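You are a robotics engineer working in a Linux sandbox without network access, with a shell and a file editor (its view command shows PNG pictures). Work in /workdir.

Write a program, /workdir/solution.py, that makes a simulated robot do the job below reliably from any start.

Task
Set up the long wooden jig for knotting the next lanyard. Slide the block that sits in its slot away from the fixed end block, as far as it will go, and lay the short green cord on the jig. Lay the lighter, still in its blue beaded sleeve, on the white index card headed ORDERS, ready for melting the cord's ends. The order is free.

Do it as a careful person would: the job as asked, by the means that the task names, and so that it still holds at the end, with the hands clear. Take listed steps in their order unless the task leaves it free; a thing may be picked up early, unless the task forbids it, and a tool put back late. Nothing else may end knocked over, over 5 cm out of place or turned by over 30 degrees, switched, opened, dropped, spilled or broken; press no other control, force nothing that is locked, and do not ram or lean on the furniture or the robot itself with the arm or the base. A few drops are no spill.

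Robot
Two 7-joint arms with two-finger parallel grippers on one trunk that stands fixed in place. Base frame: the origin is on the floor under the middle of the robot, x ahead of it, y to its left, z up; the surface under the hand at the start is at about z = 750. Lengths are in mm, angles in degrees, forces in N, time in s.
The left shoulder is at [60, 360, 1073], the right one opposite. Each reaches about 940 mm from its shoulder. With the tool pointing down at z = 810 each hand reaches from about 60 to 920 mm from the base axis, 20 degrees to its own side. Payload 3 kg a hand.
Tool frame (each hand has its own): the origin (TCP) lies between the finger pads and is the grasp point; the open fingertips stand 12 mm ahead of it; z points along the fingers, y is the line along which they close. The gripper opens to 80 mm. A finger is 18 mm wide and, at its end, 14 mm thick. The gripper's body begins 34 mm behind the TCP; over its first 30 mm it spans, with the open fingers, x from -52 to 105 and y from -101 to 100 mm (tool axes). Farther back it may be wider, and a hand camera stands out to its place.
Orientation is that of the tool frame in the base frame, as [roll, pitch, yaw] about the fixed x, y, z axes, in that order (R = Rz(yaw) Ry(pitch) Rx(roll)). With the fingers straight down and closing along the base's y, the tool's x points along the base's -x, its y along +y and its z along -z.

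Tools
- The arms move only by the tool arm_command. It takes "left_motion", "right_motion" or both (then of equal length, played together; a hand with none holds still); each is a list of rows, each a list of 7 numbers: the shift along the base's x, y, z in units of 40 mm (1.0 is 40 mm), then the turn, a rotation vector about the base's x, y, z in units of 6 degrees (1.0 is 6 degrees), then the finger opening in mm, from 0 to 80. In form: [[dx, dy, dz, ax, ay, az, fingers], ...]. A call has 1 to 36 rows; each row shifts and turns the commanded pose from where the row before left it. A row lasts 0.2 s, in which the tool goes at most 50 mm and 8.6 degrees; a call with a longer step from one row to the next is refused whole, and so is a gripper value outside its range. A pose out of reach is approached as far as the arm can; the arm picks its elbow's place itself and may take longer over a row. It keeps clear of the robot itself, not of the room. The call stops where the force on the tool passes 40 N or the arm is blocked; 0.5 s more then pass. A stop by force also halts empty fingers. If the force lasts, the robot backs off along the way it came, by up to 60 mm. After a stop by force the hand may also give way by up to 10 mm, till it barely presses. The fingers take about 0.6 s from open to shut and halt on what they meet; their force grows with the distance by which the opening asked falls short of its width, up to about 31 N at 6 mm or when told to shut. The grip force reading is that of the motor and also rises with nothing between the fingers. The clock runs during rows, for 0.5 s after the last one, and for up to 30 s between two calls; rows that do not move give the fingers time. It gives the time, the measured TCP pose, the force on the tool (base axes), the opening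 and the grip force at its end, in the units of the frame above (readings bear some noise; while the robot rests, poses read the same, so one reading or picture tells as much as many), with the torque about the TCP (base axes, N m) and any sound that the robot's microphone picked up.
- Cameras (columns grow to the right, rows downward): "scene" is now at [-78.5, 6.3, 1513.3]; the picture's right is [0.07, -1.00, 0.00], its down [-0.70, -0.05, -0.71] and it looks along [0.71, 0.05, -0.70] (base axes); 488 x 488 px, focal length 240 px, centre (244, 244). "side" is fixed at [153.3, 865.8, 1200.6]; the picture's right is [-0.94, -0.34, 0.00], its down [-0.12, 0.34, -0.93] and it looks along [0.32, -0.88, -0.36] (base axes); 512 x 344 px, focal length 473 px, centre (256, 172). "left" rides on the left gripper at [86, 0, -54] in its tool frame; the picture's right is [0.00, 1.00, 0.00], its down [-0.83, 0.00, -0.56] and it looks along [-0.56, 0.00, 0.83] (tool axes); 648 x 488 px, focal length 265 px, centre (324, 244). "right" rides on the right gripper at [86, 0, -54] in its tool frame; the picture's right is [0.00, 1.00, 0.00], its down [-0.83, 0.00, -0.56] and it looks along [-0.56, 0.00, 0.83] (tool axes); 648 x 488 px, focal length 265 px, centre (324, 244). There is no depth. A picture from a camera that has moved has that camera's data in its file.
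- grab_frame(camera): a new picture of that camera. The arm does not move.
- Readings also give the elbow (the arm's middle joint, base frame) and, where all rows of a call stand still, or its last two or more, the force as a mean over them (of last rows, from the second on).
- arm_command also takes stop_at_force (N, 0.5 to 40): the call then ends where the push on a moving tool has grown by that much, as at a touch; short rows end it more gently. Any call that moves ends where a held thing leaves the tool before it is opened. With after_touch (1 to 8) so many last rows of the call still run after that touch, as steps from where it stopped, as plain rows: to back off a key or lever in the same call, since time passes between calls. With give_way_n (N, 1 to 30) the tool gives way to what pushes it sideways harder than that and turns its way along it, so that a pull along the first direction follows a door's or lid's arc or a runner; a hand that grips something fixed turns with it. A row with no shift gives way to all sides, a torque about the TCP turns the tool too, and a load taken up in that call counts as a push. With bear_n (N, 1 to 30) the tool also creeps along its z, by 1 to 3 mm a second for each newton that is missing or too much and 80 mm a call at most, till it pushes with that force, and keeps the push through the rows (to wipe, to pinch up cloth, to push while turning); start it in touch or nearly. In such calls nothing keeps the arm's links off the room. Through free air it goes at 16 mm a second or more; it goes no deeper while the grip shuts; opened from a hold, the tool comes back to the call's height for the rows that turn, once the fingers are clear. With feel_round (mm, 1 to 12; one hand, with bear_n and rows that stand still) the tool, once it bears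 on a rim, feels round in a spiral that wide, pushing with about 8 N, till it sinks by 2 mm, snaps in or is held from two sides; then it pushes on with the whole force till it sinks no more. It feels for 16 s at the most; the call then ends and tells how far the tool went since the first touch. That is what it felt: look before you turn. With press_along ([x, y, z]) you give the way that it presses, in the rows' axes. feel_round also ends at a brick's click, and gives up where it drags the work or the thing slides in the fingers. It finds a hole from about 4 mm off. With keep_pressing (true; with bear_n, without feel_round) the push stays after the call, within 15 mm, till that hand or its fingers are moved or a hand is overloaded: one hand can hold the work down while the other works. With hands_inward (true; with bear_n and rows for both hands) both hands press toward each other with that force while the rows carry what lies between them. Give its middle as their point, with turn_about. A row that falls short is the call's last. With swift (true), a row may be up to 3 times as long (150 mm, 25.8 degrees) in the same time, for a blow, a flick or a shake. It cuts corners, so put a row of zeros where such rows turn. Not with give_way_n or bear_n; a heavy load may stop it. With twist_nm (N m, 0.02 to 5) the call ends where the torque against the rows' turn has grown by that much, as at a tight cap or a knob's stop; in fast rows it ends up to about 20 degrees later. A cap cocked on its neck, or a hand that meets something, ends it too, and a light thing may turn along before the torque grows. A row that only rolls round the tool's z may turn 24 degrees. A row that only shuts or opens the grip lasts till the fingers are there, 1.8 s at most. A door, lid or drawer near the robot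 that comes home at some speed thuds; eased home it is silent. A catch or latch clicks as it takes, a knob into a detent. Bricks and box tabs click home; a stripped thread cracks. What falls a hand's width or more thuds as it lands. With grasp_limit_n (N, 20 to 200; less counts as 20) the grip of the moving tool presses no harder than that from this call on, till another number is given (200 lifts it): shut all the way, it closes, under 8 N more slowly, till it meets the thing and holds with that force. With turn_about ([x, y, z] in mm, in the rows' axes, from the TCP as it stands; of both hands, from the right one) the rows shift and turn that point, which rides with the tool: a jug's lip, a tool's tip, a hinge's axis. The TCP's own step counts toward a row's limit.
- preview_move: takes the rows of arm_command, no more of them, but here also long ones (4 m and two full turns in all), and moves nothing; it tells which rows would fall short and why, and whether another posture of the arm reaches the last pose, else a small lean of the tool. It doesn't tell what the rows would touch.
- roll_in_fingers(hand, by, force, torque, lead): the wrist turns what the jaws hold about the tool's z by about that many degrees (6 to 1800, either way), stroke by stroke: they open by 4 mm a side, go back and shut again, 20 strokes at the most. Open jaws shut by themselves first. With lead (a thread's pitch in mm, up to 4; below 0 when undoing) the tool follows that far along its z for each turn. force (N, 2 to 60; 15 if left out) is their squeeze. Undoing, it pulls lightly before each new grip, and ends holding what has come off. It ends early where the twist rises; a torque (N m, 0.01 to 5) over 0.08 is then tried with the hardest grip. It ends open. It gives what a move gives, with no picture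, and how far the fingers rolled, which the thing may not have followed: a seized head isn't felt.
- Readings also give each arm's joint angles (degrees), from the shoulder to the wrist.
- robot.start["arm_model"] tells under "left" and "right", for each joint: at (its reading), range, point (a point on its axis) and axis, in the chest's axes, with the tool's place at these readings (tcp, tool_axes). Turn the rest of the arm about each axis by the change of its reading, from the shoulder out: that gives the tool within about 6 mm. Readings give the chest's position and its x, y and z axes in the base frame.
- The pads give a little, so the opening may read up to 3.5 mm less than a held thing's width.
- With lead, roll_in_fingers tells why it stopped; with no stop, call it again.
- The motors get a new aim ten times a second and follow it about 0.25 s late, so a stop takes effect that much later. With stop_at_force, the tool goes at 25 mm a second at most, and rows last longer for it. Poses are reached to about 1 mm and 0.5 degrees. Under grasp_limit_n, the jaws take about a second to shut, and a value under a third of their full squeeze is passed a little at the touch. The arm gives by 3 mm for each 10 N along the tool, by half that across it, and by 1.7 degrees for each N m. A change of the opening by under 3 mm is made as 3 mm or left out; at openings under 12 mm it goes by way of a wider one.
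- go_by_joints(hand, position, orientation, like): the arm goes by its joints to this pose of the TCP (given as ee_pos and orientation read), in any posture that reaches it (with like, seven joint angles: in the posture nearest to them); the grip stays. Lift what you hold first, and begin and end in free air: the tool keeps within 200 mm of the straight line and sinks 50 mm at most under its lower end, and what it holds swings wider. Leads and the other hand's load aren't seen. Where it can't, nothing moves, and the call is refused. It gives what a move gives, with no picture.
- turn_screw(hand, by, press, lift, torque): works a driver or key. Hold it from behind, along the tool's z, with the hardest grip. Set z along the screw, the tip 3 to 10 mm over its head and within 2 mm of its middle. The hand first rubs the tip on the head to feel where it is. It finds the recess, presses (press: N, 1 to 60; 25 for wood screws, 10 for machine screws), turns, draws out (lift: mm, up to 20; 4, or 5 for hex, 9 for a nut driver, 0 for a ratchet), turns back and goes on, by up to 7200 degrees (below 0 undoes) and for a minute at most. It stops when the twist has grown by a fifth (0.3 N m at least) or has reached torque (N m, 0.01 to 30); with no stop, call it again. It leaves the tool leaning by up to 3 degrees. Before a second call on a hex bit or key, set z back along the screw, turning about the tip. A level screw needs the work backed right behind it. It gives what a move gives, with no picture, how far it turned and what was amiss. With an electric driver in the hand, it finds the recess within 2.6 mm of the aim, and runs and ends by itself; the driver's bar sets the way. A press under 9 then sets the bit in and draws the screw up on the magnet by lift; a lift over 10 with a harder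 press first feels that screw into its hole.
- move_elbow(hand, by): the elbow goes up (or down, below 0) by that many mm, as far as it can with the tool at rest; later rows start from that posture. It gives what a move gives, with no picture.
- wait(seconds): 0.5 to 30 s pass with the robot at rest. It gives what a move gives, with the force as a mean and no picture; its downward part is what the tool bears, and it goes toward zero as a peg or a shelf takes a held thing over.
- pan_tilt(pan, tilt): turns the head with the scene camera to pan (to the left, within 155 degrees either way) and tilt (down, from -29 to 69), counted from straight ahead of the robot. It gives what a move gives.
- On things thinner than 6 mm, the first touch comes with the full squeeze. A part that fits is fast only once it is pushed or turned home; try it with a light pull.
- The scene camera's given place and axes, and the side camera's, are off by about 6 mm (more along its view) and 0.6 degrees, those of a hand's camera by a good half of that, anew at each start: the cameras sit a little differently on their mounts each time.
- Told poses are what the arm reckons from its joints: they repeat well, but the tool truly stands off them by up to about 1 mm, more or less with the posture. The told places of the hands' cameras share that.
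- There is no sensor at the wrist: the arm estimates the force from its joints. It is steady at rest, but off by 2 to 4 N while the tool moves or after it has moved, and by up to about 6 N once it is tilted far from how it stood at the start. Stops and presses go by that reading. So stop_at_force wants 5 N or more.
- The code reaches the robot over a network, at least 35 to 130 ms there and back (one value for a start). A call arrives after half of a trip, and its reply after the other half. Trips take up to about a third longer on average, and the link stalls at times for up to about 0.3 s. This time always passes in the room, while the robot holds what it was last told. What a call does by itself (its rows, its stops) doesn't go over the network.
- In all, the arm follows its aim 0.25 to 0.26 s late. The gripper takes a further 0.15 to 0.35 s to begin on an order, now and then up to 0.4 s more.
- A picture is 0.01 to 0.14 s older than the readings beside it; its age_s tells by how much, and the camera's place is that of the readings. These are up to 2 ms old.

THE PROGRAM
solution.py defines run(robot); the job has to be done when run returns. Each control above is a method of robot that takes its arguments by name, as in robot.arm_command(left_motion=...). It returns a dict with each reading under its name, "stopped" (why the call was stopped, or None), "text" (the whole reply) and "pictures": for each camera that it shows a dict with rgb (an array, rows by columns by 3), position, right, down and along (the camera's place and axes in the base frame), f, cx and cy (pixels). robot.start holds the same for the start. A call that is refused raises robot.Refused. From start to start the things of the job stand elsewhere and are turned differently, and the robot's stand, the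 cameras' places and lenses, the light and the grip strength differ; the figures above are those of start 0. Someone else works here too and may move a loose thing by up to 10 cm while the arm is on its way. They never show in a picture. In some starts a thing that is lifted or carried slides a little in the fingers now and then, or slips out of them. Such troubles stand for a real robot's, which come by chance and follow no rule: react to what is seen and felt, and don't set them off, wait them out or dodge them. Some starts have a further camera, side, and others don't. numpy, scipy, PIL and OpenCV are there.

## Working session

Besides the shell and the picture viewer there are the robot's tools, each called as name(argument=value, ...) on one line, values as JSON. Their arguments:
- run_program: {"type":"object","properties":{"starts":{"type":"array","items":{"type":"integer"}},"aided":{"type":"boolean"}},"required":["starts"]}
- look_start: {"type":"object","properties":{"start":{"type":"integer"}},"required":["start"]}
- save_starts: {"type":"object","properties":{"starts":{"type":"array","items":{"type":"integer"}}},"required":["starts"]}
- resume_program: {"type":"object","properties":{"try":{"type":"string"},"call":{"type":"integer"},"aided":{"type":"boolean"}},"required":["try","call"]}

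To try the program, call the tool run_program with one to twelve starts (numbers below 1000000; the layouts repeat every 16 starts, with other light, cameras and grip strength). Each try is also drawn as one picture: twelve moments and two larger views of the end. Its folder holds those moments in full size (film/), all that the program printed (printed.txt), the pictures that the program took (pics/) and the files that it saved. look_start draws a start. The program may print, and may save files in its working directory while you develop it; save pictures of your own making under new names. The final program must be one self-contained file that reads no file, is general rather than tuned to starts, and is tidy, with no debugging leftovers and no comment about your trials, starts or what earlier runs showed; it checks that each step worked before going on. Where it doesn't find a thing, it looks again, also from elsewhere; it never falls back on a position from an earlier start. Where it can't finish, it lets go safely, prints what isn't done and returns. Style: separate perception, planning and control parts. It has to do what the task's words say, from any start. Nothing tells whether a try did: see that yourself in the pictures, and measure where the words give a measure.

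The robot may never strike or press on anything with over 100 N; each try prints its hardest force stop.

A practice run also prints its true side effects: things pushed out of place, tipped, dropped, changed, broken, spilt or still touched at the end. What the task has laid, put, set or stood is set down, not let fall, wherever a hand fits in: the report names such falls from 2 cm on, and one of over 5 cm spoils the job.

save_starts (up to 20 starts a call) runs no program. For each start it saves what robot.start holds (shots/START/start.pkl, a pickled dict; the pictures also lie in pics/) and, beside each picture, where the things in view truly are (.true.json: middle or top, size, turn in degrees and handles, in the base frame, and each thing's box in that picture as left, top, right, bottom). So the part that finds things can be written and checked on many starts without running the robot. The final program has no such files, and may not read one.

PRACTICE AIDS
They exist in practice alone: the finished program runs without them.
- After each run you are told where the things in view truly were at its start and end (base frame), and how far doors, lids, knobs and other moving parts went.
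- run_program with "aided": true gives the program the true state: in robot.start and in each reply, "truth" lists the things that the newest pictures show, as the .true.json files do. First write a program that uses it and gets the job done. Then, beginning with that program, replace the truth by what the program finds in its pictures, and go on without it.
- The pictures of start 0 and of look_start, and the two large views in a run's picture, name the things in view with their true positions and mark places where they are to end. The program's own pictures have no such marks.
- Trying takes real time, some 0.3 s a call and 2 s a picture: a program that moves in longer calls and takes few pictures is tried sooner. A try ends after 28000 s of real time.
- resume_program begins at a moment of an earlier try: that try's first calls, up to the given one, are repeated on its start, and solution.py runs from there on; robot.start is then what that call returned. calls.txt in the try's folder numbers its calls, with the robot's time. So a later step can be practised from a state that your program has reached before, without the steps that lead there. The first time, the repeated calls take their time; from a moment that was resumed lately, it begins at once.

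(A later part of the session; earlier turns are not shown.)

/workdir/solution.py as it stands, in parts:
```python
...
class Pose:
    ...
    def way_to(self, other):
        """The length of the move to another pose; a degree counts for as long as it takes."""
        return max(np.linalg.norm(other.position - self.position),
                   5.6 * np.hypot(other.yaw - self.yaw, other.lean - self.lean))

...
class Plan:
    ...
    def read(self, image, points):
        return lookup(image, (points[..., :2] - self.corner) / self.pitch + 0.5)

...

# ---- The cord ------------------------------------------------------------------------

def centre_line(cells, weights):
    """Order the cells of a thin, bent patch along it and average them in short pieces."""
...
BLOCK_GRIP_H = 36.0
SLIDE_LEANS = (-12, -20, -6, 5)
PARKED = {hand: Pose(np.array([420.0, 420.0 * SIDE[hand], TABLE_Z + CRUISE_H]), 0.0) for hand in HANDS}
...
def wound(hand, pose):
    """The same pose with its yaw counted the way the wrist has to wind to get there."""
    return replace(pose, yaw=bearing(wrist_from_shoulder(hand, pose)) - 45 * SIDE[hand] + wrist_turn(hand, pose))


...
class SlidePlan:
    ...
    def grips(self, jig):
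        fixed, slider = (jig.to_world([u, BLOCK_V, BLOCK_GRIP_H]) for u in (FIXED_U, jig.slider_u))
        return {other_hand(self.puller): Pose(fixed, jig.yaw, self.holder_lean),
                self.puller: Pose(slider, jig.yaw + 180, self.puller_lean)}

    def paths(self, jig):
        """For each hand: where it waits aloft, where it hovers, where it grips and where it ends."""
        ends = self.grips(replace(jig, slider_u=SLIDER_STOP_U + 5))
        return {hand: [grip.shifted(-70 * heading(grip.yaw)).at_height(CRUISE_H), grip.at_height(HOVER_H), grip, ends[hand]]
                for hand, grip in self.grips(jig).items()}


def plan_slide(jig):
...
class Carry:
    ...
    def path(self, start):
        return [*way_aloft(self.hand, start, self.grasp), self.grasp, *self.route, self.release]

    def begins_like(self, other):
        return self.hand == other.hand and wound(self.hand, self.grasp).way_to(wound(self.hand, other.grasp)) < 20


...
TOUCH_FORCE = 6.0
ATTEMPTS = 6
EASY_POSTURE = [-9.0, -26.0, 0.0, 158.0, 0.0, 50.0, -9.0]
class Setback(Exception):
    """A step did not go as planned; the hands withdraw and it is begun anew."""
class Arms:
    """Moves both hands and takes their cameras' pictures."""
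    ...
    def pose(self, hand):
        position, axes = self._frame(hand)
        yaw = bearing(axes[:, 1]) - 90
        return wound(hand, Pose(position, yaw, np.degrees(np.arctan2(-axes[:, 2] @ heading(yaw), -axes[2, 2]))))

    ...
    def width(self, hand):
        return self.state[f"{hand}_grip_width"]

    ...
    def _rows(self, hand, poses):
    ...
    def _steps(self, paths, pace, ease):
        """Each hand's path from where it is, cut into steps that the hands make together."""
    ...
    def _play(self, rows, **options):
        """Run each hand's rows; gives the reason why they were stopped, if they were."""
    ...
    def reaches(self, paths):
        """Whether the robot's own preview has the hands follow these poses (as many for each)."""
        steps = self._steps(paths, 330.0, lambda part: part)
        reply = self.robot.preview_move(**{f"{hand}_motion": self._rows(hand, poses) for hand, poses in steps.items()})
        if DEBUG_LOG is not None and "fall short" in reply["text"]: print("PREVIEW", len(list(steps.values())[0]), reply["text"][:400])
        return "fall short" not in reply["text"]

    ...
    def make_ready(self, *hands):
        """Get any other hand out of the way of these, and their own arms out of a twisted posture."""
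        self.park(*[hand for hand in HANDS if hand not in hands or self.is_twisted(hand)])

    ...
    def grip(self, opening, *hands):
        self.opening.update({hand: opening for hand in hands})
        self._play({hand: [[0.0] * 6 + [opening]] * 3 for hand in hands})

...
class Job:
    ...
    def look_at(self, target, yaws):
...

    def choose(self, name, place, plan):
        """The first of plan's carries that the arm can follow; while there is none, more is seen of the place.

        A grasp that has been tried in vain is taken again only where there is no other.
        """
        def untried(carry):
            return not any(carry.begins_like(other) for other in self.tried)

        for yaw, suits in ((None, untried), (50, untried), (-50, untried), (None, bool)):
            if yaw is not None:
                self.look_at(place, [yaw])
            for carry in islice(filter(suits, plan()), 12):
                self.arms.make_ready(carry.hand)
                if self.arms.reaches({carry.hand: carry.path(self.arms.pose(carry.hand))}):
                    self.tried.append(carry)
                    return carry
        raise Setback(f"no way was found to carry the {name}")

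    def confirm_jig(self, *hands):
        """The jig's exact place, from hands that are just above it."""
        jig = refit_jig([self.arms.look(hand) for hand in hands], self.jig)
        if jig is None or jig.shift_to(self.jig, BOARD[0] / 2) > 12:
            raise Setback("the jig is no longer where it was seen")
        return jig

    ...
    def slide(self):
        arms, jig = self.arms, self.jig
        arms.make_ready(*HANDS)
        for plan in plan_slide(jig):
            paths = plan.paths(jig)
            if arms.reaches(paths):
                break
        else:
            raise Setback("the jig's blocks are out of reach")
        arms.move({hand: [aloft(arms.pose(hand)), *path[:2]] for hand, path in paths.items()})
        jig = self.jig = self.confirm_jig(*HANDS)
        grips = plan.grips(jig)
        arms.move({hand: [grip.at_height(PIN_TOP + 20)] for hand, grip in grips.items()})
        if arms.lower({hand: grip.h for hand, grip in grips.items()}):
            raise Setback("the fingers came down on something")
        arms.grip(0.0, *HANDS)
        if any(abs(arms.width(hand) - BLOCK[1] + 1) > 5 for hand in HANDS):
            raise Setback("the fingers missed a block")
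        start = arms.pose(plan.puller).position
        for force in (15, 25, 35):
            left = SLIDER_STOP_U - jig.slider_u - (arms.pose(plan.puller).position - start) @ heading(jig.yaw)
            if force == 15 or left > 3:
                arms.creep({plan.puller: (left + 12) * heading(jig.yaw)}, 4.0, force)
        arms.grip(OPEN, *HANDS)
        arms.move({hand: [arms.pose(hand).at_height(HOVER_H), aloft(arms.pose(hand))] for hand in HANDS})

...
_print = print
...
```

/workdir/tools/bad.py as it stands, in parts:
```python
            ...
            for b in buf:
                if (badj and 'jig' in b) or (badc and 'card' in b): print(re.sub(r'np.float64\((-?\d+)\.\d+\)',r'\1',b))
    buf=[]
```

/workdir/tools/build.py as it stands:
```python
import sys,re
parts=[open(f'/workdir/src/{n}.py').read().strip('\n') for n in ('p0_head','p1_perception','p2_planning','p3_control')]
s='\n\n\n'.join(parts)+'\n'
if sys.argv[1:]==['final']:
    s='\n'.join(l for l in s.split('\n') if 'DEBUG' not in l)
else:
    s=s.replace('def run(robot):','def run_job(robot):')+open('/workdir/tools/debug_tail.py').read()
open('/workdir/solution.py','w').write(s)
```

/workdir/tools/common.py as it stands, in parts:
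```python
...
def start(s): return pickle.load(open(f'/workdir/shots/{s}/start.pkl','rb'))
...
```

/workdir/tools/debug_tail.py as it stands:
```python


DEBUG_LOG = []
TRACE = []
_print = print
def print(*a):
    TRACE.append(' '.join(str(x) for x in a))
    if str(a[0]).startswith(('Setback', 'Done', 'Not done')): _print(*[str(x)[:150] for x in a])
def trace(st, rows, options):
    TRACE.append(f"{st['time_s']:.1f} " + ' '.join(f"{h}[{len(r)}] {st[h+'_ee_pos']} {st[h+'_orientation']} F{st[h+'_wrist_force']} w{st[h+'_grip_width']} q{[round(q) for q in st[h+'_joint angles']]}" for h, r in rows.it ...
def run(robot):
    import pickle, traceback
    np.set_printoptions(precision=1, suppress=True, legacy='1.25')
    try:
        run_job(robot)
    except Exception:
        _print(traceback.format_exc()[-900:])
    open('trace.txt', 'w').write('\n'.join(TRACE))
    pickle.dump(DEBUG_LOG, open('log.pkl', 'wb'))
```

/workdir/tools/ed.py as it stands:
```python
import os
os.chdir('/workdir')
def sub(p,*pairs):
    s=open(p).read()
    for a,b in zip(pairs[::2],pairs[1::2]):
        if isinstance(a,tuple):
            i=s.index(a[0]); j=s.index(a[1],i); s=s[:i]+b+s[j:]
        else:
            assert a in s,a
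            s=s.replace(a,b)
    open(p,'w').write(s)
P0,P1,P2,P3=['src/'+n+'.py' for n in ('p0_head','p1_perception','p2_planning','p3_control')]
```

run_program(starts=[128,131,130,135,141])

```text
start 128: the program ran to its end; ended at 256 s after 99 calls; force stops 0; side effects: none; picture: runs/014_start128/film.png
truly, at the start (base frame, mm): lighter middle [829.0, -47.0, 758.0], turned 130.0 degrees; index card middle [641.0, 308.0, 751.0], turned 121.0 degrees; sliding block middle [463.0, -86.0, 780.0], slid to 0.0 (shut 0.0, open 102.0); paracord offcut middle [632.0, 49.0, 752.0]; bracelet jig middle [466.0, -72.0, 780.0], turned -136.0 degrees; shaker lid middle [777.0, 435.0, 831.0], turned -52.0 degrees; pepper dial middle [776.0, 436.0, 830.0], turned to 90.0 degrees (shut 0.0, open 90.0); shaker lid middle [806.0, 398.0, 831.0], turned -70.0 degrees; salt dial middle [807.0, 398.0, 830.0], turned to 0.0 degrees (shut 0.0, open 90.0); paracord middle [730.0, 353.0, 753.0]; paracord middle [753.0, -115.0, 753.0]; pepper shaker middle [777.0, 435.0, 791.0], turned -52.0 degrees; black plunger middle [724.0, -472.0, 756.0], slid to -0.0 (shut 0.0, open 4.0); cord lock middle [735.0, -469.0, 756.0], turned -75.0 degrees; salt shaker middle [806.0, 398.0, 791.0], turned -70.0 degrees; left sunglasses arm middle [846.0, 226.0, 773.0], turned to -0.0 degrees (shut 0.0, open 82.0)
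truly, at the end (base frame, mm): lighter middle [640.0, 314.0, 761.0], turned -150.0 degrees; index card middle [641.0, 308.0, 751.0], turned 121.0 degrees; sliding block middle [386.0, -163.0, 780.0], slid to 101.6 (shut 0.0, open 102.0); paracord offcut middle [458.0, -63.0, 768.0]; bracelet jig middle [462.0, -77.0, 780.0], turned -136.0 degrees; spark wheel middle [619.0, 344.0, 761.0], turned to -0.0 degrees (shut 0.0, open 360.0); beaded sleeve middle [642.0, 309.0, 761.0], turned -150.0 degrees; black plunger middle [724.0, -472.0, 756.0], slid to -0.0 (shut 0.0, open 4.0); shaker lid middle [777.0, 435.0, 831.0], turned -52.0 degrees; pepper dial middle [776.0, 436.0, 830.0], turned to 90.0 degrees (shut 0.0, open 90.0); paracord middle [730.0, 353.0, 753.0]; cord lock middle [735.0, -469.0, 756.0], turned -75.0 degrees; pepper shaker middle [777.0, 435.0, 791.0], turned -52.0 degrees; shaker lid middle [806.0, 398.0, 831.0], turned -70.0 degrees; salt dial middle [807.0, 398.0, 830.0], turned to 0.0 degrees (shut 0.0, open 90.0); salt shaker middle [806.0, 398.0, 791.0], turned -70.0 degrees
truly, parts that move: sliding block slides from 0 (shut) to 102 (open) mm: 0 at the start, 0 to 101.6 on the way, 101.6 at the end; pepper dial turns from 0 (shut) to 90 (open) degrees: 90 at the start, 90 to 90 on the way, 90 at the end; salt dial turns from 0 (shut) to 90 (open) degrees: 0 at the start, 0 to 0 on the way, 0 at the end; black plunger slides from 0 (shut) to 4 (open) mm: -0 at the start, -0 to -0 on the way, -0 at the end; left sunglasses arm turns from 0 (shut) to 82 (open) degrees: -0 at the start, -0 to -0 on the way, -0 at the end; right sunglasses arm turns from 0 (shut) to 90 (open) degrees: 0 at the start, 0 to 0 on the way, 0 at the end; spark wheel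 turns from 0 (shut) to 360 (open) degrees: 0 at the start, 0 to 0 on the way, -0 at the end; gas lever slides from 0 (shut) to 3 (open) mm: -0 at the start, -0 to -0 on the way, -0 at the end
Done.

start 131: the program ran to its end; ended at 226 s after 97 calls; force stops 0; side effects: none; picture: runs/014_start131/film.png
truly, at the start (base frame, mm): lighter middle [829.0, 3.0, 758.0], turned 130.0 degrees; index card middle [621.0, 354.0, 751.0], turned -41.0 degrees; sliding block middle [392.0, 140.0, 780.0], slid to 0.0 (shut 0.0, open 102.0); paracord offcut middle [632.0, 99.0, 752.0]; bracelet jig middle [399.0, 127.0, 780.0], turned 86.0 degrees; shaker lid middle [777.0, 485.0, 831.0], turned -52.0 degrees; pepper dial middle [776.0, 486.0, 830.0], turned to 90.0 degrees (shut 0.0, open 90.0); paracord middle [730.0, 403.0, 753.0]; shaker lid middle [806.0, 448.0, 831.0], turned -70.0 degrees; salt dial middle [807.0, 448.0, 830.0], turned to 0.0 degrees (shut 0.0, open 90.0); pepper shaker middle [777.0, 485.0, 791.0], turned -52.0 degrees; salt shaker middle [806.0, 448.0, 791.0], turned -70.0 degrees; black plunger middle [724.0, -422.0, 756.0], slid to -0.0 (shut 0.0, open 4.0); cord lock middle [735.0, -419.0, 756.0], turned -75.0 degrees
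truly, at the end (base frame, mm): lighter middle [625.0, 352.0, 761.0], turned 50.0 degrees; index card middle [621.0, 354.0, 751.0], turned -41.0 degrees; sliding block middle [399.0, 245.0, 780.0], slid to 101.4 (shut 0.0, open 102.0); paracord offcut middle [414.0, 139.0, 768.0]; bracelet jig middle [400.0, 131.0, 780.0], turned 86.0 degrees; beaded sleeve middle [621.0, 355.0, 761.0], turned 50.0 degrees; spark wheel middle [654.0, 330.0, 761.0], turned to 0.0 degrees (shut 0.0, open 360.0); black plunger middle [724.0, -422.0, 756.0], slid to -0.0 (shut 0.0, open 4.0); paracord middle [730.0, 403.0, 753.0]; cord lock middle [735.0, -419.0, 756.0], turned -75.0 degrees; shaker lid middle [777.0, 485.0, 831.0], turned -52.0 degrees; pepper dial middle [776.0, 486.0, 830.0], turned to 90.0 degrees (shut 0.0, open 90.0); pepper shaker middle [777.0, 485.0, 791.0], turned -52.0 degrees; shaker lid middle [806.0, 448.0, 831.0], turned -70.0 degrees; salt dial middle [807.0, 448.0, 830.0], turned to 0.0 degrees (shut 0.0, open 90.0); salt shaker middle [806.0, 448.0, 791.0], turned -70.0 degrees
truly, parts that move: sliding block slides from 0 (shut) to 102 (open) mm: 0 at the start, 0 to 101.4 on the way, 101.4 at the end; pepper dial turns from 0 (shut) to 90 (open) degrees: 90 at the start, 90 to 90 on the way, 90 at the end; salt dial turns from 0 (shut) to 90 (open) degrees: 0 at the start, 0 to 0 on the way, 0 at the end; black plunger slides from 0 (shut) to 4 (open) mm: -0 at the start, -0 to -0 on the way, -0 at the end; left sunglasses arm turns from 0 (shut) to 82 (open) degrees: -0 at the start, -0 to -0 on the way, -0 at the end; right sunglasses arm turns from 0 (shut) to 90 (open) degrees: 0 at the start, 0 to 0 on the way, 0 at the end; spark wheel turns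 from 0 (shut) to 360 (open) degrees: 0 at the start, 0 to 0 on the way, 0 at the end; gas lever slides from 0 (shut) to 3 (open) mm: -0 at the start, -0 to -0 on the way, -0 at the end
Done.

start 130: the program ran to its end; ended at 219 s after 93 calls; force stops 0; side effects: none; picture: runs/014_start130/film.png
truly, at the start (base frame, mm): lighter middle [779.0, -97.0, 758.0], turned 130.0 degrees; index card middle [570.0, 343.0, 751.0], turned -136.0 degrees; sliding block middle [419.0, -91.0, 780.0], slid to 0.0 (shut 0.0, open 102.0); paracord offcut middle [582.0, -1.0, 752.0]; bracelet jig middle [418.0, -106.0, 780.0], turned 55.0 degrees; shaker lid middle [727.0, 385.0, 831.0], turned -52.0 degrees; pepper dial middle [726.0, 386.0, 830.0], turned to 90.0 degrees (shut 0.0, open 90.0); shaker lid middle [756.0, 348.0, 831.0], turned -70.0 degrees; salt dial middle [757.0, 348.0, 830.0], turned to 0.0 degrees (shut 0.0, open 90.0); pepper shaker middle [727.0, 385.0, 791.0], turned -52.0 degrees; salt shaker middle [756.0, 348.0, 791.0], turned -70.0 degrees; paracord middle [680.0, 303.0, 753.0]; paracord middle [703.0, -165.0, 753.0]; left sunglasses arm middle [796.0, 176.0, 773.0], turned to -0.0 degrees (shut 0.0, open 82.0); beaded sleeve middle [775.0, -101.0, 758.0], turned 130.0 degrees; candle lid middle [850.0, -250.0, 791.0], turned -90.0 degrees
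truly, at the end (base frame, mm): lighter middle [574.0, 346.0, 761.0], turned 135.0 degrees; index card middle [570.0, 343.0, 751.0], turned -136.0 degrees; sliding block middle [479.0, -6.0, 780.0], slid to 101.6 (shut 0.0, open 102.0); paracord offcut middle [434.0, -104.0, 768.0]; bracelet jig middle [420.0, -104.0, 780.0], turned 55.0 degrees; beaded sleeve middle [570.0, 342.0, 761.0], turned 135.0 degrees; spark wheel middle [598.0, 374.0, 761.0], turned to -0.0 degrees (shut 0.0, open 360.0); shaker lid middle [727.0, 385.0, 831.0], turned -52.0 degrees; pepper dial middle [726.0, 386.0, 830.0], turned to 90.0 degrees (shut 0.0, open 90.0); black plunger middle [674.0, -522.0, 756.0], slid to -0.0 (shut 0.0, open 4.0); cord lock middle [685.0, -519.0, 756.0], turned -75.0 degrees; paracord middle [680.0, 303.0, 753.0]; pepper shaker middle [727.0, 385.0, 791.0], turned -52.0 degrees; shaker lid middle [756.0, 348.0, 831.0], turned -70.0 degrees; salt dial middle [757.0, 348.0, 830.0], turned to 0.0 degrees (shut 0.0, open 90.0); salt shaker middle [756.0, 348.0, 791.0], turned -70.0 degrees
truly, parts that move: sliding block slides from 0 (shut) to 102 (open) mm: 0 at the start, 0 to 101.6 on the way, 101.6 at the end; pepper dial turns from 0 (shut) to 90 (open) degrees: 90 at the start, 90 to 90 on the way, 90 at the end; salt dial turns from 0 (shut) to 90 (open) degrees: 0 at the start, 0 to 0 on the way, 0 at the end; left sunglasses arm turns from 0 (shut) to 82 (open) degrees: -0 at the start, -0 to -0 on the way, -0 at the end; spark wheel turns from 0 (shut) to 360 (open) degrees: 0 at the start, 0 to 0 on the way, -0 at the end; right sunglasses arm turns from 0 (shut) to 90 (open) degrees: 0 at the start, 0 to 0 on the way, 0 at the end; gas lever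 slides from 0 (shut) to 3 (open) mm: -0 at the start, -0 to -0 on the way, -0 at the end; black plunger slides from 0 (shut) to 4 (open) mm: -0 at the start, -0 to -0 on the way, -0 at the end
Done.

start 135: the program ran to its end; ended at 339 s after 160 calls; force stops 0; side effects: none; picture: runs/014_start135/film.png
truly, at the start (base frame, mm): lighter middle [729.0, -147.0, 758.0], turned 130.0 degrees; index card middle [524.0, 294.0, 751.0], turned 6.0 degrees; sliding block middle [296.0, -72.0, 780.0], slid to 0.0 (shut 0.0, open 102.0); paracord offcut middle [532.0, -51.0, 752.0]; bracelet jig middle [305.0, -84.0, 780.0], turned 95.0 degrees; shaker lid middle [677.0, 335.0, 831.0], turned -52.0 degrees; pepper dial middle [676.0, 336.0, 830.0], turned to 90.0 degrees (shut 0.0, open 90.0); shaker lid middle [706.0, 298.0, 831.0], turned -70.0 degrees; salt dial middle [707.0, 298.0, 830.0], turned to 0.0 degrees (shut 0.0, open 90.0); paracord middle [630.0, 253.0, 753.0]; pepper shaker middle [677.0, 335.0, 791.0], turned -52.0 degrees; salt shaker middle [706.0, 298.0, 791.0], turned -70.0 degrees; paracord middle [653.0, -215.0, 753.0]; left sunglasses arm middle [746.0, 126.0, 773.0], turned to -0.0 degrees (shut 0.0, open 82.0); beaded sleeve middle [725.0, -151.0, 758.0], turned 130.0 degrees; candle lid middle [800.0, -300.0, 791.0], turned -90.0 degrees
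truly, at the end (base frame, mm): lighter middle [529.0, 298.0, 761.0], turned 96.0 degrees; index card middle [524.0, 294.0, 751.0], turned 6.0 degrees; sliding block middle [314.0, -27.0, 780.0], slid to 101.4 (shut 0.0, open 102.0); paracord offcut middle [344.0, -129.0, 768.0]; bracelet jig middle [333.0, -140.0, 780.0], turned 96.0 degrees; beaded sleeve middle [524.0, 298.0, 761.0], turned 96.0 degrees; shaker lid middle [677.0, 335.0, 831.0], turned -52.0 degrees; pepper dial middle [676.0, 336.0, 830.0], turned to 90.0 degrees (shut 0.0, open 90.0); pepper shaker middle [677.0, 335.0, 791.0], turned -52.0 degrees; black plunger middle [624.0, -572.0, 756.0], slid to -0.0 (shut 0.0, open 4.0); paracord offcut middle [566.0, 626.0, 752.0]; shaker lid middle [706.0, 298.0, 831.0], turned -70.0 degrees; cord lock middle [635.0, -569.0, 756.0], turned -75.0 degrees; salt dial middle [707.0, 298.0, 830.0], turned to 0.0 degrees (shut 0.0, open 90.0); paracord middle [630.0, 253.0, 753.0]; salt shaker middle [706.0, 298.0, 791.0], turned -70.0 degrees
truly, parts that move: sliding block slides from 0 (shut) to 102 (open) mm: 0 at the start, 0 to 101.4 on the way, 101.4 at the end; pepper dial turns from 0 (shut) to 90 (open) degrees: 90 at the start, 90 to 90 on the way, 90 at the end; salt dial turns from 0 (shut) to 90 (open) degrees: 0 at the start, 0 to 0 on the way, 0 at the end; left sunglasses arm turns from 0 (shut) to 82 (open) degrees: -0 at the start, -0 to -0 on the way, -0 at the end; spark wheel turns from 0 (shut) to 360 (open) degrees: 0 at the start, 0 to 0 on the way, -0 at the end; right sunglasses arm turns from 0 (shut) to 90 (open) degrees: 0 at the start, 0 to 0 on the way, 0 at the end; black plunger slides from 0 (shut) to 4 (open) mm: -0 at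 the start, -0 to -0 on the way, -0 at the end; gas lever slides from 0 (shut) to 3 (open) mm: -0 at the start, -0 to -0 on the way, -0 at the end
Setback: the jig is no longer where it was seen
Setback: a hand fell short of its aim
Setback: a hand fell short of its aim
Setback: a hand fell short of its aim
Setback: a hand fell short of its aim
Done.

start 141: the program ran to its end; ended at 208 s after 93 calls; force stops 0; side effects: none; picture: runs/014_start141/film.png
truly, at the start (base frame, mm): index card middle [573.0, 240.0, 751.0], turned 136.0 degrees; sliding block middle [381.0, -74.0, 780.0], slid to 0.0 (shut 0.0, open 102.0); paracord offcut middle [582.0, -1.0, 752.0]; bracelet jig middle [394.0, -81.0, 780.0], turned 120.0 degrees; paracord middle [680.0, 303.0, 753.0]; paracord middle [703.0, -165.0, 753.0]; shaker lid middle [727.0, 385.0, 831.0], turned -52.0 degrees; shaker lid middle [756.0, 348.0, 831.0], turned -70.0 degrees; pepper dial middle [726.0, 386.0, 830.0], turned to 90.0 degrees (shut 0.0, open 90.0); salt dial middle [757.0, 348.0, 830.0], turned to 0.0 degrees (shut 0.0, open 90.0); left sunglasses arm middle [796.0, 176.0, 773.0], turned to -0.0 degrees (shut 0.0, open 82.0); pepper shaker middle [727.0, 385.0, 791.0], turned -52.0 degrees; salt shaker middle [756.0, 348.0, 791.0], turned -70.0 degrees; beaded sleeve middle [775.0, -101.0, 758.0], turned 130.0 degrees; right sunglasses arm middle [811.0, 56.0, 773.0], turned to 0.0 degrees (shut 0.0, open 90.0); candle lid middle [850.0, -250.0, 791.0], turned -90.0 degrees
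truly, at the end (base frame, mm): lighter middle [578.0, 237.0, 761.0], turned 45.0 degrees; index card middle [573.0, 240.0, 751.0], turned 136.0 degrees; sliding block middle [329.0, 19.0, 780.0], slid to 101.6 (shut 0.0, open 102.0); paracord offcut middle [399.0, -64.0, 768.0]; bracelet jig middle [392.0, -77.0, 780.0], turned 120.0 degrees; beaded sleeve middle [574.0, 241.0, 761.0], turned 45.0 degrees; shaker lid middle [727.0, 385.0, 831.0], turned -52.0 degrees; pepper dial middle [726.0, 386.0, 830.0], turned to 90.0 degrees (shut 0.0, open 90.0); black plunger middle [674.0, -522.0, 756.0], slid to -0.0 (shut 0.0, open 4.0); cord lock middle [685.0, -519.0, 756.0], turned -75.0 degrees; paracord middle [680.0, 303.0, 753.0]; pepper shaker middle [727.0, 385.0, 791.0], turned -52.0 degrees; shaker lid middle [756.0, 348.0, 831.0], turned -70.0 degrees; salt dial middle [757.0, 348.0, 830.0], turned to 0.0 degrees (shut 0.0, open 90.0); salt shaker middle [756.0, 348.0, 791.0], turned -70.0 degrees; paracord offcut middle [616.0, 676.0, 752.0]
truly, parts that move: sliding block slides from 0 (shut) to 102 (open) mm: 0 at the start, 0 to 101.6 on the way, 101.6 at the end; pepper dial turns from 0 (shut) to 90 (open) degrees: 90 at the start, 90 to 90 on the way, 90 at the end; salt dial turns from 0 (shut) to 90 (open) degrees: 0 at the start, 0 to 0 on the way, 0 at the end; left sunglasses arm turns from 0 (shut) to 82 (open) degrees: -0 at the start, -0 to -0 on the way, -0 at the end; right sunglasses arm turns from 0 (shut) to 90 (open) degrees: 0 at the start, 0 to 0 on the way, 0 at the end; spark wheel turns from 0 (shut) to 360 (open) degrees: 0 at the start, 0 to 0 on the way, -0 at the end; black plunger slides from 0 (shut) to 4 (open) mm: -0 at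 the start, -0 to -0 on the way, -0 at the end; gas lever slides from 0 (shut) to 3 (open) mm: -0 at the start, -0 to -0 on the way, -0 at the end
Done.
```

```bash
cd /workdir && f() { sed 's/route=.*release=/ /; s/position=array//g; s/np.float64//g; s/stopped in row.*/STOP/; s/{.stop_at_force.: //; s/F\[[^]]*\] //g' | cut -c1-215; }; grep -c "BY JOINTS" runs/014_*/trace.txt; grep -B1 -m2 "BY JOINTS" runs/014_start128/trace.txt | f; echo; head -62 runs/014_start135/trace.txt | f
```

```text
runs/014_start128/trace.txt:2
runs/014_start130/trace.txt:1
runs/014_start131/trace.txt:0
runs/014_start135/trace.txt:7
runs/014_start141/trace.txt:1
44.0 left[28] [419.8, 419.2, 985.0] [-179.8, 0.1, 179.9] w80.2 q[-4, -25, -6, 158, -3, 47, -7] right[28] [420.4, -419.3, 985.1] [179.8, 0.1, 179.9] w79.8 q[-50, -33, 42, 157, 28, 52, -30]  
45.9 right[0] [420.0, -419.9, 984.8] [179.9, 0.2, 179.8] w79.8 q[-12, -25, 2, 158, 2, 47, -10] BY JOINTS 
--
117.9 right[44] [420.3, -419.7, 985.4] [180.0, 0.1, -179.9] w79.8 q[-142, 37, 130, 156, -34, 55, 16]  
123.4 right[0] [420.5, -420.0, 985.3] [-179.9, -0.1, -179.9] w79.8 q[-12, -25, 3, 158, 2, 47, -11] BY JOINTS 

2.4 left[7] [518.1, 259.8, 985.3] [179.9, -11.9, -179.9] w80.0 q[7, -1, 4, 131, 3, 62, 10] right[7] [518.2, -130.0, 984.7] [179.9, -12.1, -179.8] w80.0 q[15, 6, 10, 123, 5, 62, 22]  
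8.8 left[9] [419.6, 420.3, 984.8] [-179.8, -0.1, -179.9] w80.0 q[-3, -25, -7, 158, -4, 47, -7]  
10.4 right[5] [518.9, -130.5, 985.7] [-179.7, -21.6, 179.8] w80.0 q[14, 11, 10, 115, 7, 74, 21]  
14.3 right[10] [343.9, -79.6, 984.3] [179.8, -22.3, -174.9] w80.0 q[22, -9, 18, 140, 16, 68, 25]  
21.6 right[27] [310.2, -225.3, 846.0] [-179.7, 11.9, -84.5] w80.0 q[-38, -46, 82, 171, 87, 55, -129] left[27] [296.1, -72.5, 844.8] [179.9, 12.0, 94.9] w80.0 q[52, 14, 10, 146, 13, 10, -36]  
Setback: the jig is no longer where it was seen
24.0 left[6] [296.9, -72.3, 948.9] [179.9, 12.0, 95.0] w80.0 q[51, -2, 10, 145, 12, 27, -34]  
25.8 right[6] [309.4, -225.8, 984.2] [-179.8, 12.0, -84.5] w80.0 q[-25, -66, 50, 169, 58, 78, -115]  
30.4 right[20] [420.8, -419.1, 985.4] [179.9, 0.0, -179.8] w80.0 q[-77, -59, 66, 153, 55, 72, -52]  
33.0 right[0] [419.7, -420.1, 985.2] [179.9, 0.1, -179.9] w80.0 q[-12, -25, 2, 158, 2, 47, -11] BY JOINTS 
37.9 left[22] [266.1, -87.4, 984.9] [179.7, -22.0, 5.5] w80.0 q[54, -4, 16, 139, -30, 43, -83]  
45.0 right[26] [342.9, -285.8, 845.2] [-179.9, 11.9, -84.7] w80.0 q[69, -24, -78, 174, -40, 18, -64] left[26] [327.2, -133.4, 844.9] [179.9, 11.9, 95.3] w80.0 q[54, 21, 8, 132, 7, 16, -31]  
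46.0 right[2] [341.8, -285.9, 842.5] [-179.9, 11.9, -84.7] w80.0 q[70, -23, -79, 174, -40, 18, -64] left[2] [324.4, -132.0, 830.3] [179.9, 12.0, 95.3] w80.0 q[54, 23, 8, 133, 7, 14, -31]  
46.8 right[4] [342.0, -285.9, 842.6] [-179.9, 11.9, -84.7] w80.0 q[70, -23, -79, 174, -40, 18, -64] left[4] [324.4, -132.2, 830.5] [-179.6, 12.0, 95.4] w80.0 q[53, 23, 9, 132, 8, 14, -32]  
47.6 right[6] [341.9, -285.9, 842.6] [-179.9, 11.9, -84.7] w80.0 q[70, -23, -79, 174, -40, 18, -64] left[6] [325.5, -131.7, 829.0] [179.9, 11.9, 95.3] w80.0 q[54, 23, 8, 132, 7, 14, -31]  
48.4 right[8] [341.9, -285.9, 842.6] [-179.9, 11.9, -84.7] w80.0 q[70, -23, -79, 174, -40, 18, -64] left[8] [324.0, -131.9, 830.8] [179.9, 12.0, 95.3] w80.0 q[54, 23, 8, 133, 7, 14, -31]  
Setback: a hand fell short of its aim
50.3 left[7] [323.7, -131.6, 984.4] [179.9, 11.9, 95.3] w80.0 q[52, 4, 9, 131, 7, 34, -29]  
52.2 right[6] [341.6, -285.8, 984.8] [-179.9, 11.9, -84.7] w80.0 q[51, -58, -49, 169, -34, 58, -59]  
56.8 right[20] [419.5, -420.3, 984.6] [179.9, 0.1, 180.0] w80.0 q[28, -32, -40, 157, -25, 51, 10]  
58.8 right[0] [419.9, -420.3, 985.1] [-179.8, 0.1, -180.0] w80.0 q[-12, -25, 2, 158, 1, 47, -10] BY JOINTS 
63.6 left[21] [295.2, -146.6, 985.7] [-179.9, -21.6, 5.2] w80.0 q[55, 6, 15, 126, -32, 47, -83]  
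70.0 right[26] [341.1, -285.7, 845.3] [179.7, 11.8, -84.7] w80.0 q[68, -24, -77, 174, -40, 19, -64] left[26] [326.6, -132.6, 844.5] [179.9, 11.7, 95.0] w80.0 q[54, 21, 8, 132, 7, 16, -31]  
71.0 right[2] [340.8, -285.6, 842.4] [179.7, 11.8, -84.7] w80.0 q[70, -23, -78, 174, -40, 18, -64] left[2] [324.0, -131.8, 830.5] [179.9, 12.2, 95.5] w80.0 q[54, 23, 8, 133, 8, 13, -31]  
71.8 right[4] [341.1, -285.2, 841.5] [179.7, 11.8, -84.7] w80.0 q[70, -23, -79, 174, -39, 18, -64] left[4] [325.0, -131.9, 829.4] [-179.7, 11.8, 95.2] w80.0 q[53, 23, 8, 132, 8, 14, -32]  
72.6 right[6] [341.0, -285.3, 841.5] [179.7, 11.8, -84.7] w80.0 q[70, -23, -79, 174, -39, 18, -64] left[6] [324.3, -132.2, 830.0] [-179.8, 11.9, 95.2] w80.0 q[53, 23, 8, 132, 8, 14, -32]  
73.3 right[8] [341.0, -285.3, 841.6] [179.7, 11.8, -84.7] w80.0 q[70, -23, -79, 174, -39, 18, -64] left[8] [324.3, -131.4, 830.2] [179.7, 12.4, 95.1] w80.0 q[54, 23, 8, 133, 7, 13, -31]  
Setback: a hand fell short of its aim
75.5 left[7] [324.4, -130.9, 985.8] [179.6, 12.4, 95.1] w80.0 q[52, 3, 9, 132, 7, 34, -30]  
77.2 right[6] [340.7, -285.7, 984.9] [179.7, 11.8, -84.7] w80.0 q[51, -58, -49, 169, -34, 59, -59]  
81.8 right[20] [420.3, -420.0, 985.2] [179.9, 0.1, -179.8] w80.0 q[28, -32, -40, 157, -26, 51, 10]  
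83.8 right[0] [420.5, -419.8, 984.7] [-179.7, 0.1, 179.8] w80.0 q[-12, -25, 3, 158, 1, 47, -10] BY JOINTS 
88.5 left[21] [295.3, -146.0, 985.1] [179.9, -22.4, 5.3] w80.0 q[55, 6, 15, 126, -33, 46, -82]  
95.2 right[27] [340.9, -285.5, 845.2] [179.6, 11.9, -84.2] w80.0 q[69, -25, -78, 174, -40, 20, -64] left[27] [326.7, -133.5, 844.8] [179.9, 12.2, 95.6] w80.0 q[55, 21, 7, 132, 9, 15, -32]  
96.2 right[2] [340.4, -286.0, 843.1] [179.6, 11.8, -84.2] w80.0 q[70, -24, -78, 174, -40, 19, -64] left[2] [325.0, -133.1, 830.2] [179.9, 12.2, 95.1] w80.0 q[54, 23, 7, 132, 9, 14, -32]  
96.9 right[4] [340.5, -285.9, 843.2] [179.6, 11.9, -84.2] w80.0 q[70, -24, -78, 174, -40, 19, -64] left[4] [324.3, -132.8, 830.3] [-179.6, 11.7, 95.2] w80.0 q[54, 23, 8, 132, 9, 14, -32]  
97.7 right[6] [340.5, -285.9, 843.2] [179.6, 11.9, -84.2] w80.0 q[70, -24, -78, 174, -40, 19, -64] left[6] [324.0, -132.6, 830.2] [179.9, 12.2, 95.1] w80.0 q[54, 23, 7, 133, 9, 13, -32]  
98.5 right[8] [340.5, -286.0, 843.2] [179.6, 11.9, -84.2] w80.0 q[70, -24, -78, 174, -40, 19, -64] left[8] [325.5, -132.9, 829.4] [179.9, 11.7, 95.1] w80.0 q[55, 23, 7, 132, 8, 14, -32]  
Setback: a hand fell short of its aim
100.5 left[7] [324.7, -132.7, 985.4] [179.9, 11.9, 95.1] w80.0 q[53, 4, 8, 131, 7, 35, -30]  
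102.2 right[6] [340.7, -286.2, 985.1] [179.8, 11.8, -84.3] w80.0 q[51, -58, -49, 169, -34, 59, -59]  
107.0 right[21] [419.8, -419.6, 984.8] [179.8, 0.2, -179.9] w80.0 q[28, -32, -40, 157, -26, 51, 10]  
109.0 right[0] [420.0, -420.4, 985.0] [179.9, 0.3, -180.0] w80.0 q[-12, -25, 2, 158, 2, 47, -11] BY JOINTS 
113.8 left[21] [294.8, -146.2, 985.1] [180.0, -21.9, 5.4] w80.0 q[56, 6, 14, 126, -32, 46, -83]  
120.4 right[26] [341.5, -284.7, 844.9] [-179.9, 11.5, -84.6] w80.0 q[69, -24, -78, 174, -42, 19, -62] left[26] [326.7, -133.8, 844.9] [179.8, 12.0, 95.2] w80.0 q[56, 21, 6, 132, 9, 16, -32]  
121.5 right[2] [341.5, -284.7, 844.9] [-179.9, 11.5, -84.6] w80.0 q[69, -24, -78, 174, -42, 19, -62] left[2] [324.1, -133.0, 830.5] [179.8, 12.0, 95.2] w80.0 q[56, 23, 6, 132, 9, 14, -32]  
122.2 right[4] [341.6, -284.7, 844.9] [-179.9, 11.5, -84.6] w80.0 q[69, -24, -78, 174, -42, 19, -62] left[4] [324.7, -133.1, 830.2] [-179.6, 12.0, 95.3] w80.0 q[55, 23, 7, 132, 10, 14, -33]  
123.0 right[6] [341.6, -284.7, 844.9] [-179.9, 11.5, -84.6] w80.0 q[69, -24, -78, 174, -42, 19, -62] left[6] [324.5, -132.5, 829.6] [179.8, 11.9, 95.2] w80.0 q[56, 23, 6, 132, 9, 14, -32]  
123.8 right[8] [341.6, -284.7, 844.9] [-179.9, 11.5, -84.6] w80.0 q[69, -24, -78, 174, -42, 19, -62] left[8] [324.3, -132.8, 829.8] [179.8, 12.0, 95.2] w80.0 q[56, 23, 6, 132, 9, 14, -32]  
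Setback: a hand fell short of its aim
125.9 left[7] [324.1, -133.0, 985.2] [-179.7, 12.0, 95.3] w80.0 q[54, 4, 7, 131, 8, 35, -30]  
127.7 right[6] [340.9, -285.2, 985.8] [-179.9, 11.5, -84.6] w80.0 q[51, -58, -49, 169, -34, 58, -59]  
132.2 right[20] [420.5, -419.2, 984.3] [-179.8, 0.3, 180.0] w80.0 q[29, -32, -40, 157, -26, 51, 10]  
134.2 right[0] [420.3, -419.9, 985.2] [179.9, -0.2, -179.9] w80.0 q[-12, -25, 2, 158, 2, 47, -11] BY JOINTS 
139.0 left[21] [294.2, -146.3, 985.6] [179.9, -22.1, 5.2] w80.0 q[57, 6, 13, 126, -32, 46, -83]  
146.7 right[27] [341.0, -285.7, 844.7] [180.0, 12.2, -84.7] w80.0 q[-23, -14, 45, 172, 57, 26, -128] left[27] [326.6, -133.7, 845.2] [-180.0, 12.0, 95.1] w80.0 q[55, 21, 6, 132, 9, 16, -33]  
147.9 right[2] [338.0, -285.6, 830.4] [180.0, 12.2, -84.7] w80.0 q[-23, -8, 45, 172, 59, 21, -131] left[2] [324.4, -132.2, 830.0] [-180.0, 12.0, 95.6] w80.0 q[55, 23, 6, 133, 10, 14, -32]  
150.3 right[9] [338.6, -285.4, 786.3] [-179.9, 12.2, -84.7] w80.0 q[-24, 10, 45, 168, 66, 5, -140] left[9] [324.3, -132.7, 786.7] [-180.0, 12.1, 95.6] w80.0 q[55, 30, 7, 131, 9, 9, -33] 6.0} 
152.5 left[3] [324.7, -132.7, 786.2] [-180.0, 12.0, 95.5] w49.5 q[55, 30, 7, 131, 9, 9, -33] right[3] [338.4, -285.4, 786.1] [180.0, 12.2, -84.7] w49.9 q[-24, 10, 45, 168, 65, 5, -140]  
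158.9 left[29] [313.9, -27.4, 786.4] [-180.0, 12.3, 95.5] w49.9 q[39, 22, 17, 149, 11, -1, -41] 15} STOP
160.4 left[3] [313.9, -27.3, 786.4] [-180.0, 12.3, 95.5] w80.0 q[39, 22, 17, 149, 11, -1, -41] right[3] [338.2, -282.1, 785.6] [180.0, 12.2, -84.5] w80.0 q[-24, 10, 45, 168, 66, 5, -140]  
162.6 left[8] [314.0, -27.0, 984.9] [180.0, 12.2, 95.6] w80.0 q[33, -12, 23, 148, 19, 34, -43] right[8] [337.3, -282.2, 985.4] [180.0, 12.2, -84.5] w80.0 q[-21, -49, 33, 169, 42, 64, -115]  
```

```bash
cd /workdir/tools && python3 - <<'E'
from ed import *
sub(P2,
("\n    def begins_like(self, other):", "\n\n# ---- The cord ---"), "",
"SLIDE_LEANS = (-12, -20, -6, 5)", "SLIDE_LEANS = (-12, -20, -4, 10)",
)
sub(P3,
("    def choose(self, name, place, plan):", "    def confirm_jig"),
'''    def is_new(self, grasps):
        """Whether the hands have not yet tried these grasps."""
        return not any(all(hand in old and wound(hand, old[hand]).way_to(wound(hand, grasp)) < 20
                           for hand, grasp in grasps.items()) for old in self.tried)

    def choose(self, name, place, plan):
        """The first of plan's carries that the arm can follow; while there is none, more is seen of the place.

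        A grasp that has been tried in vain is taken again only where there is no other.
        """
        for yaw, suits in ((None, self.is_new), (50, self.is_new), (-50, self.is_new), (None, bool)):
            if yaw is not None:
                self.look_at(place, [yaw])
            for carry in islice((carry for carry in plan() if suits({carry.hand: carry.grasp})), 12):
                self.arms.make_ready(carry.hand)
                if self.arms.reaches({carry.hand: carry.path(self.arms.pose(carry.hand))}):
                    self.tried.append({carry.hand: carry.grasp})
                    return carry
        raise Setback(f"no way was found to carry the {name}")

''',
"        for plan in plan_slide(jig):\n", "        for plan in sorted(plan_slide(jig), key=lambda plan: not self.is_new(plan.grips(jig))):\n",
'''            raise Setback("the jig's blocks are out of reach")\n''', '''            raise Setback("the jig's blocks are out of reach")\n        self.tried.append(plan.grips(jig))\n''',
"ATTEMPTS = 6", "ATTEMPTS = 8",
)
open('/workdir/tools/inject.py','w').write('''

_move = Arms.move
DROPS = {}
def move_with_drop(self, paths, pace=30.0, settle=1, **options):
    if not DROPS:
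        rng = np.random.default_rng(int(self.robot.start["pictures"]["left"]["rgb"].sum()))
        DROPS.update(cord=rng.uniform(0.15, 1.0), lighter=rng.uniform(0.1, 0.95), stage=int(rng.integers(2)))
        _print("DROPS", DROPS)
    hand = next(iter(paths))
    kind = {10: "cord", 14: "lighter"}.get(pace) if self.opening[hand] == 0 and len(paths[hand]) > 1 else None
    if kind == "lighter" and DROPS["stage"]:
        DROPS["stage"] = 0
    elif kind in DROPS:
        part = DROPS.pop(kind)
        poses = self._steps(paths, pace, lambda p: p)[hand]
        self._play({hand: self._rows(hand, poses[:max(int(part * len(poses)), 2)])})
        self.grip(self.width(hand) + 14, hand)
        self.grip(0.0, hand)
        _print("dropped", kind, "at", self.pose(hand).position.round(), "t", self.state["time_s"])
        raise Setback("injected drop")
    return _move(self, paths, pace, settle, **options)
Arms.move = move_with_drop
''')
s=open('/workdir/tools/build.py').read()
s=s.replace("open('/workdir/solution.py','w')","for extra in sys.argv[1:]:\n    if extra!='final': s+=open(f'/workdir/tools/{extra}.py').read()\nopen('/workdir/solution.py','w')")
open('/workdir/tools/build.py','w').write(s)
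E
cd ..; python3 tools/build.py inject && python3 -c "import solution"
```

```text
(no output)
```

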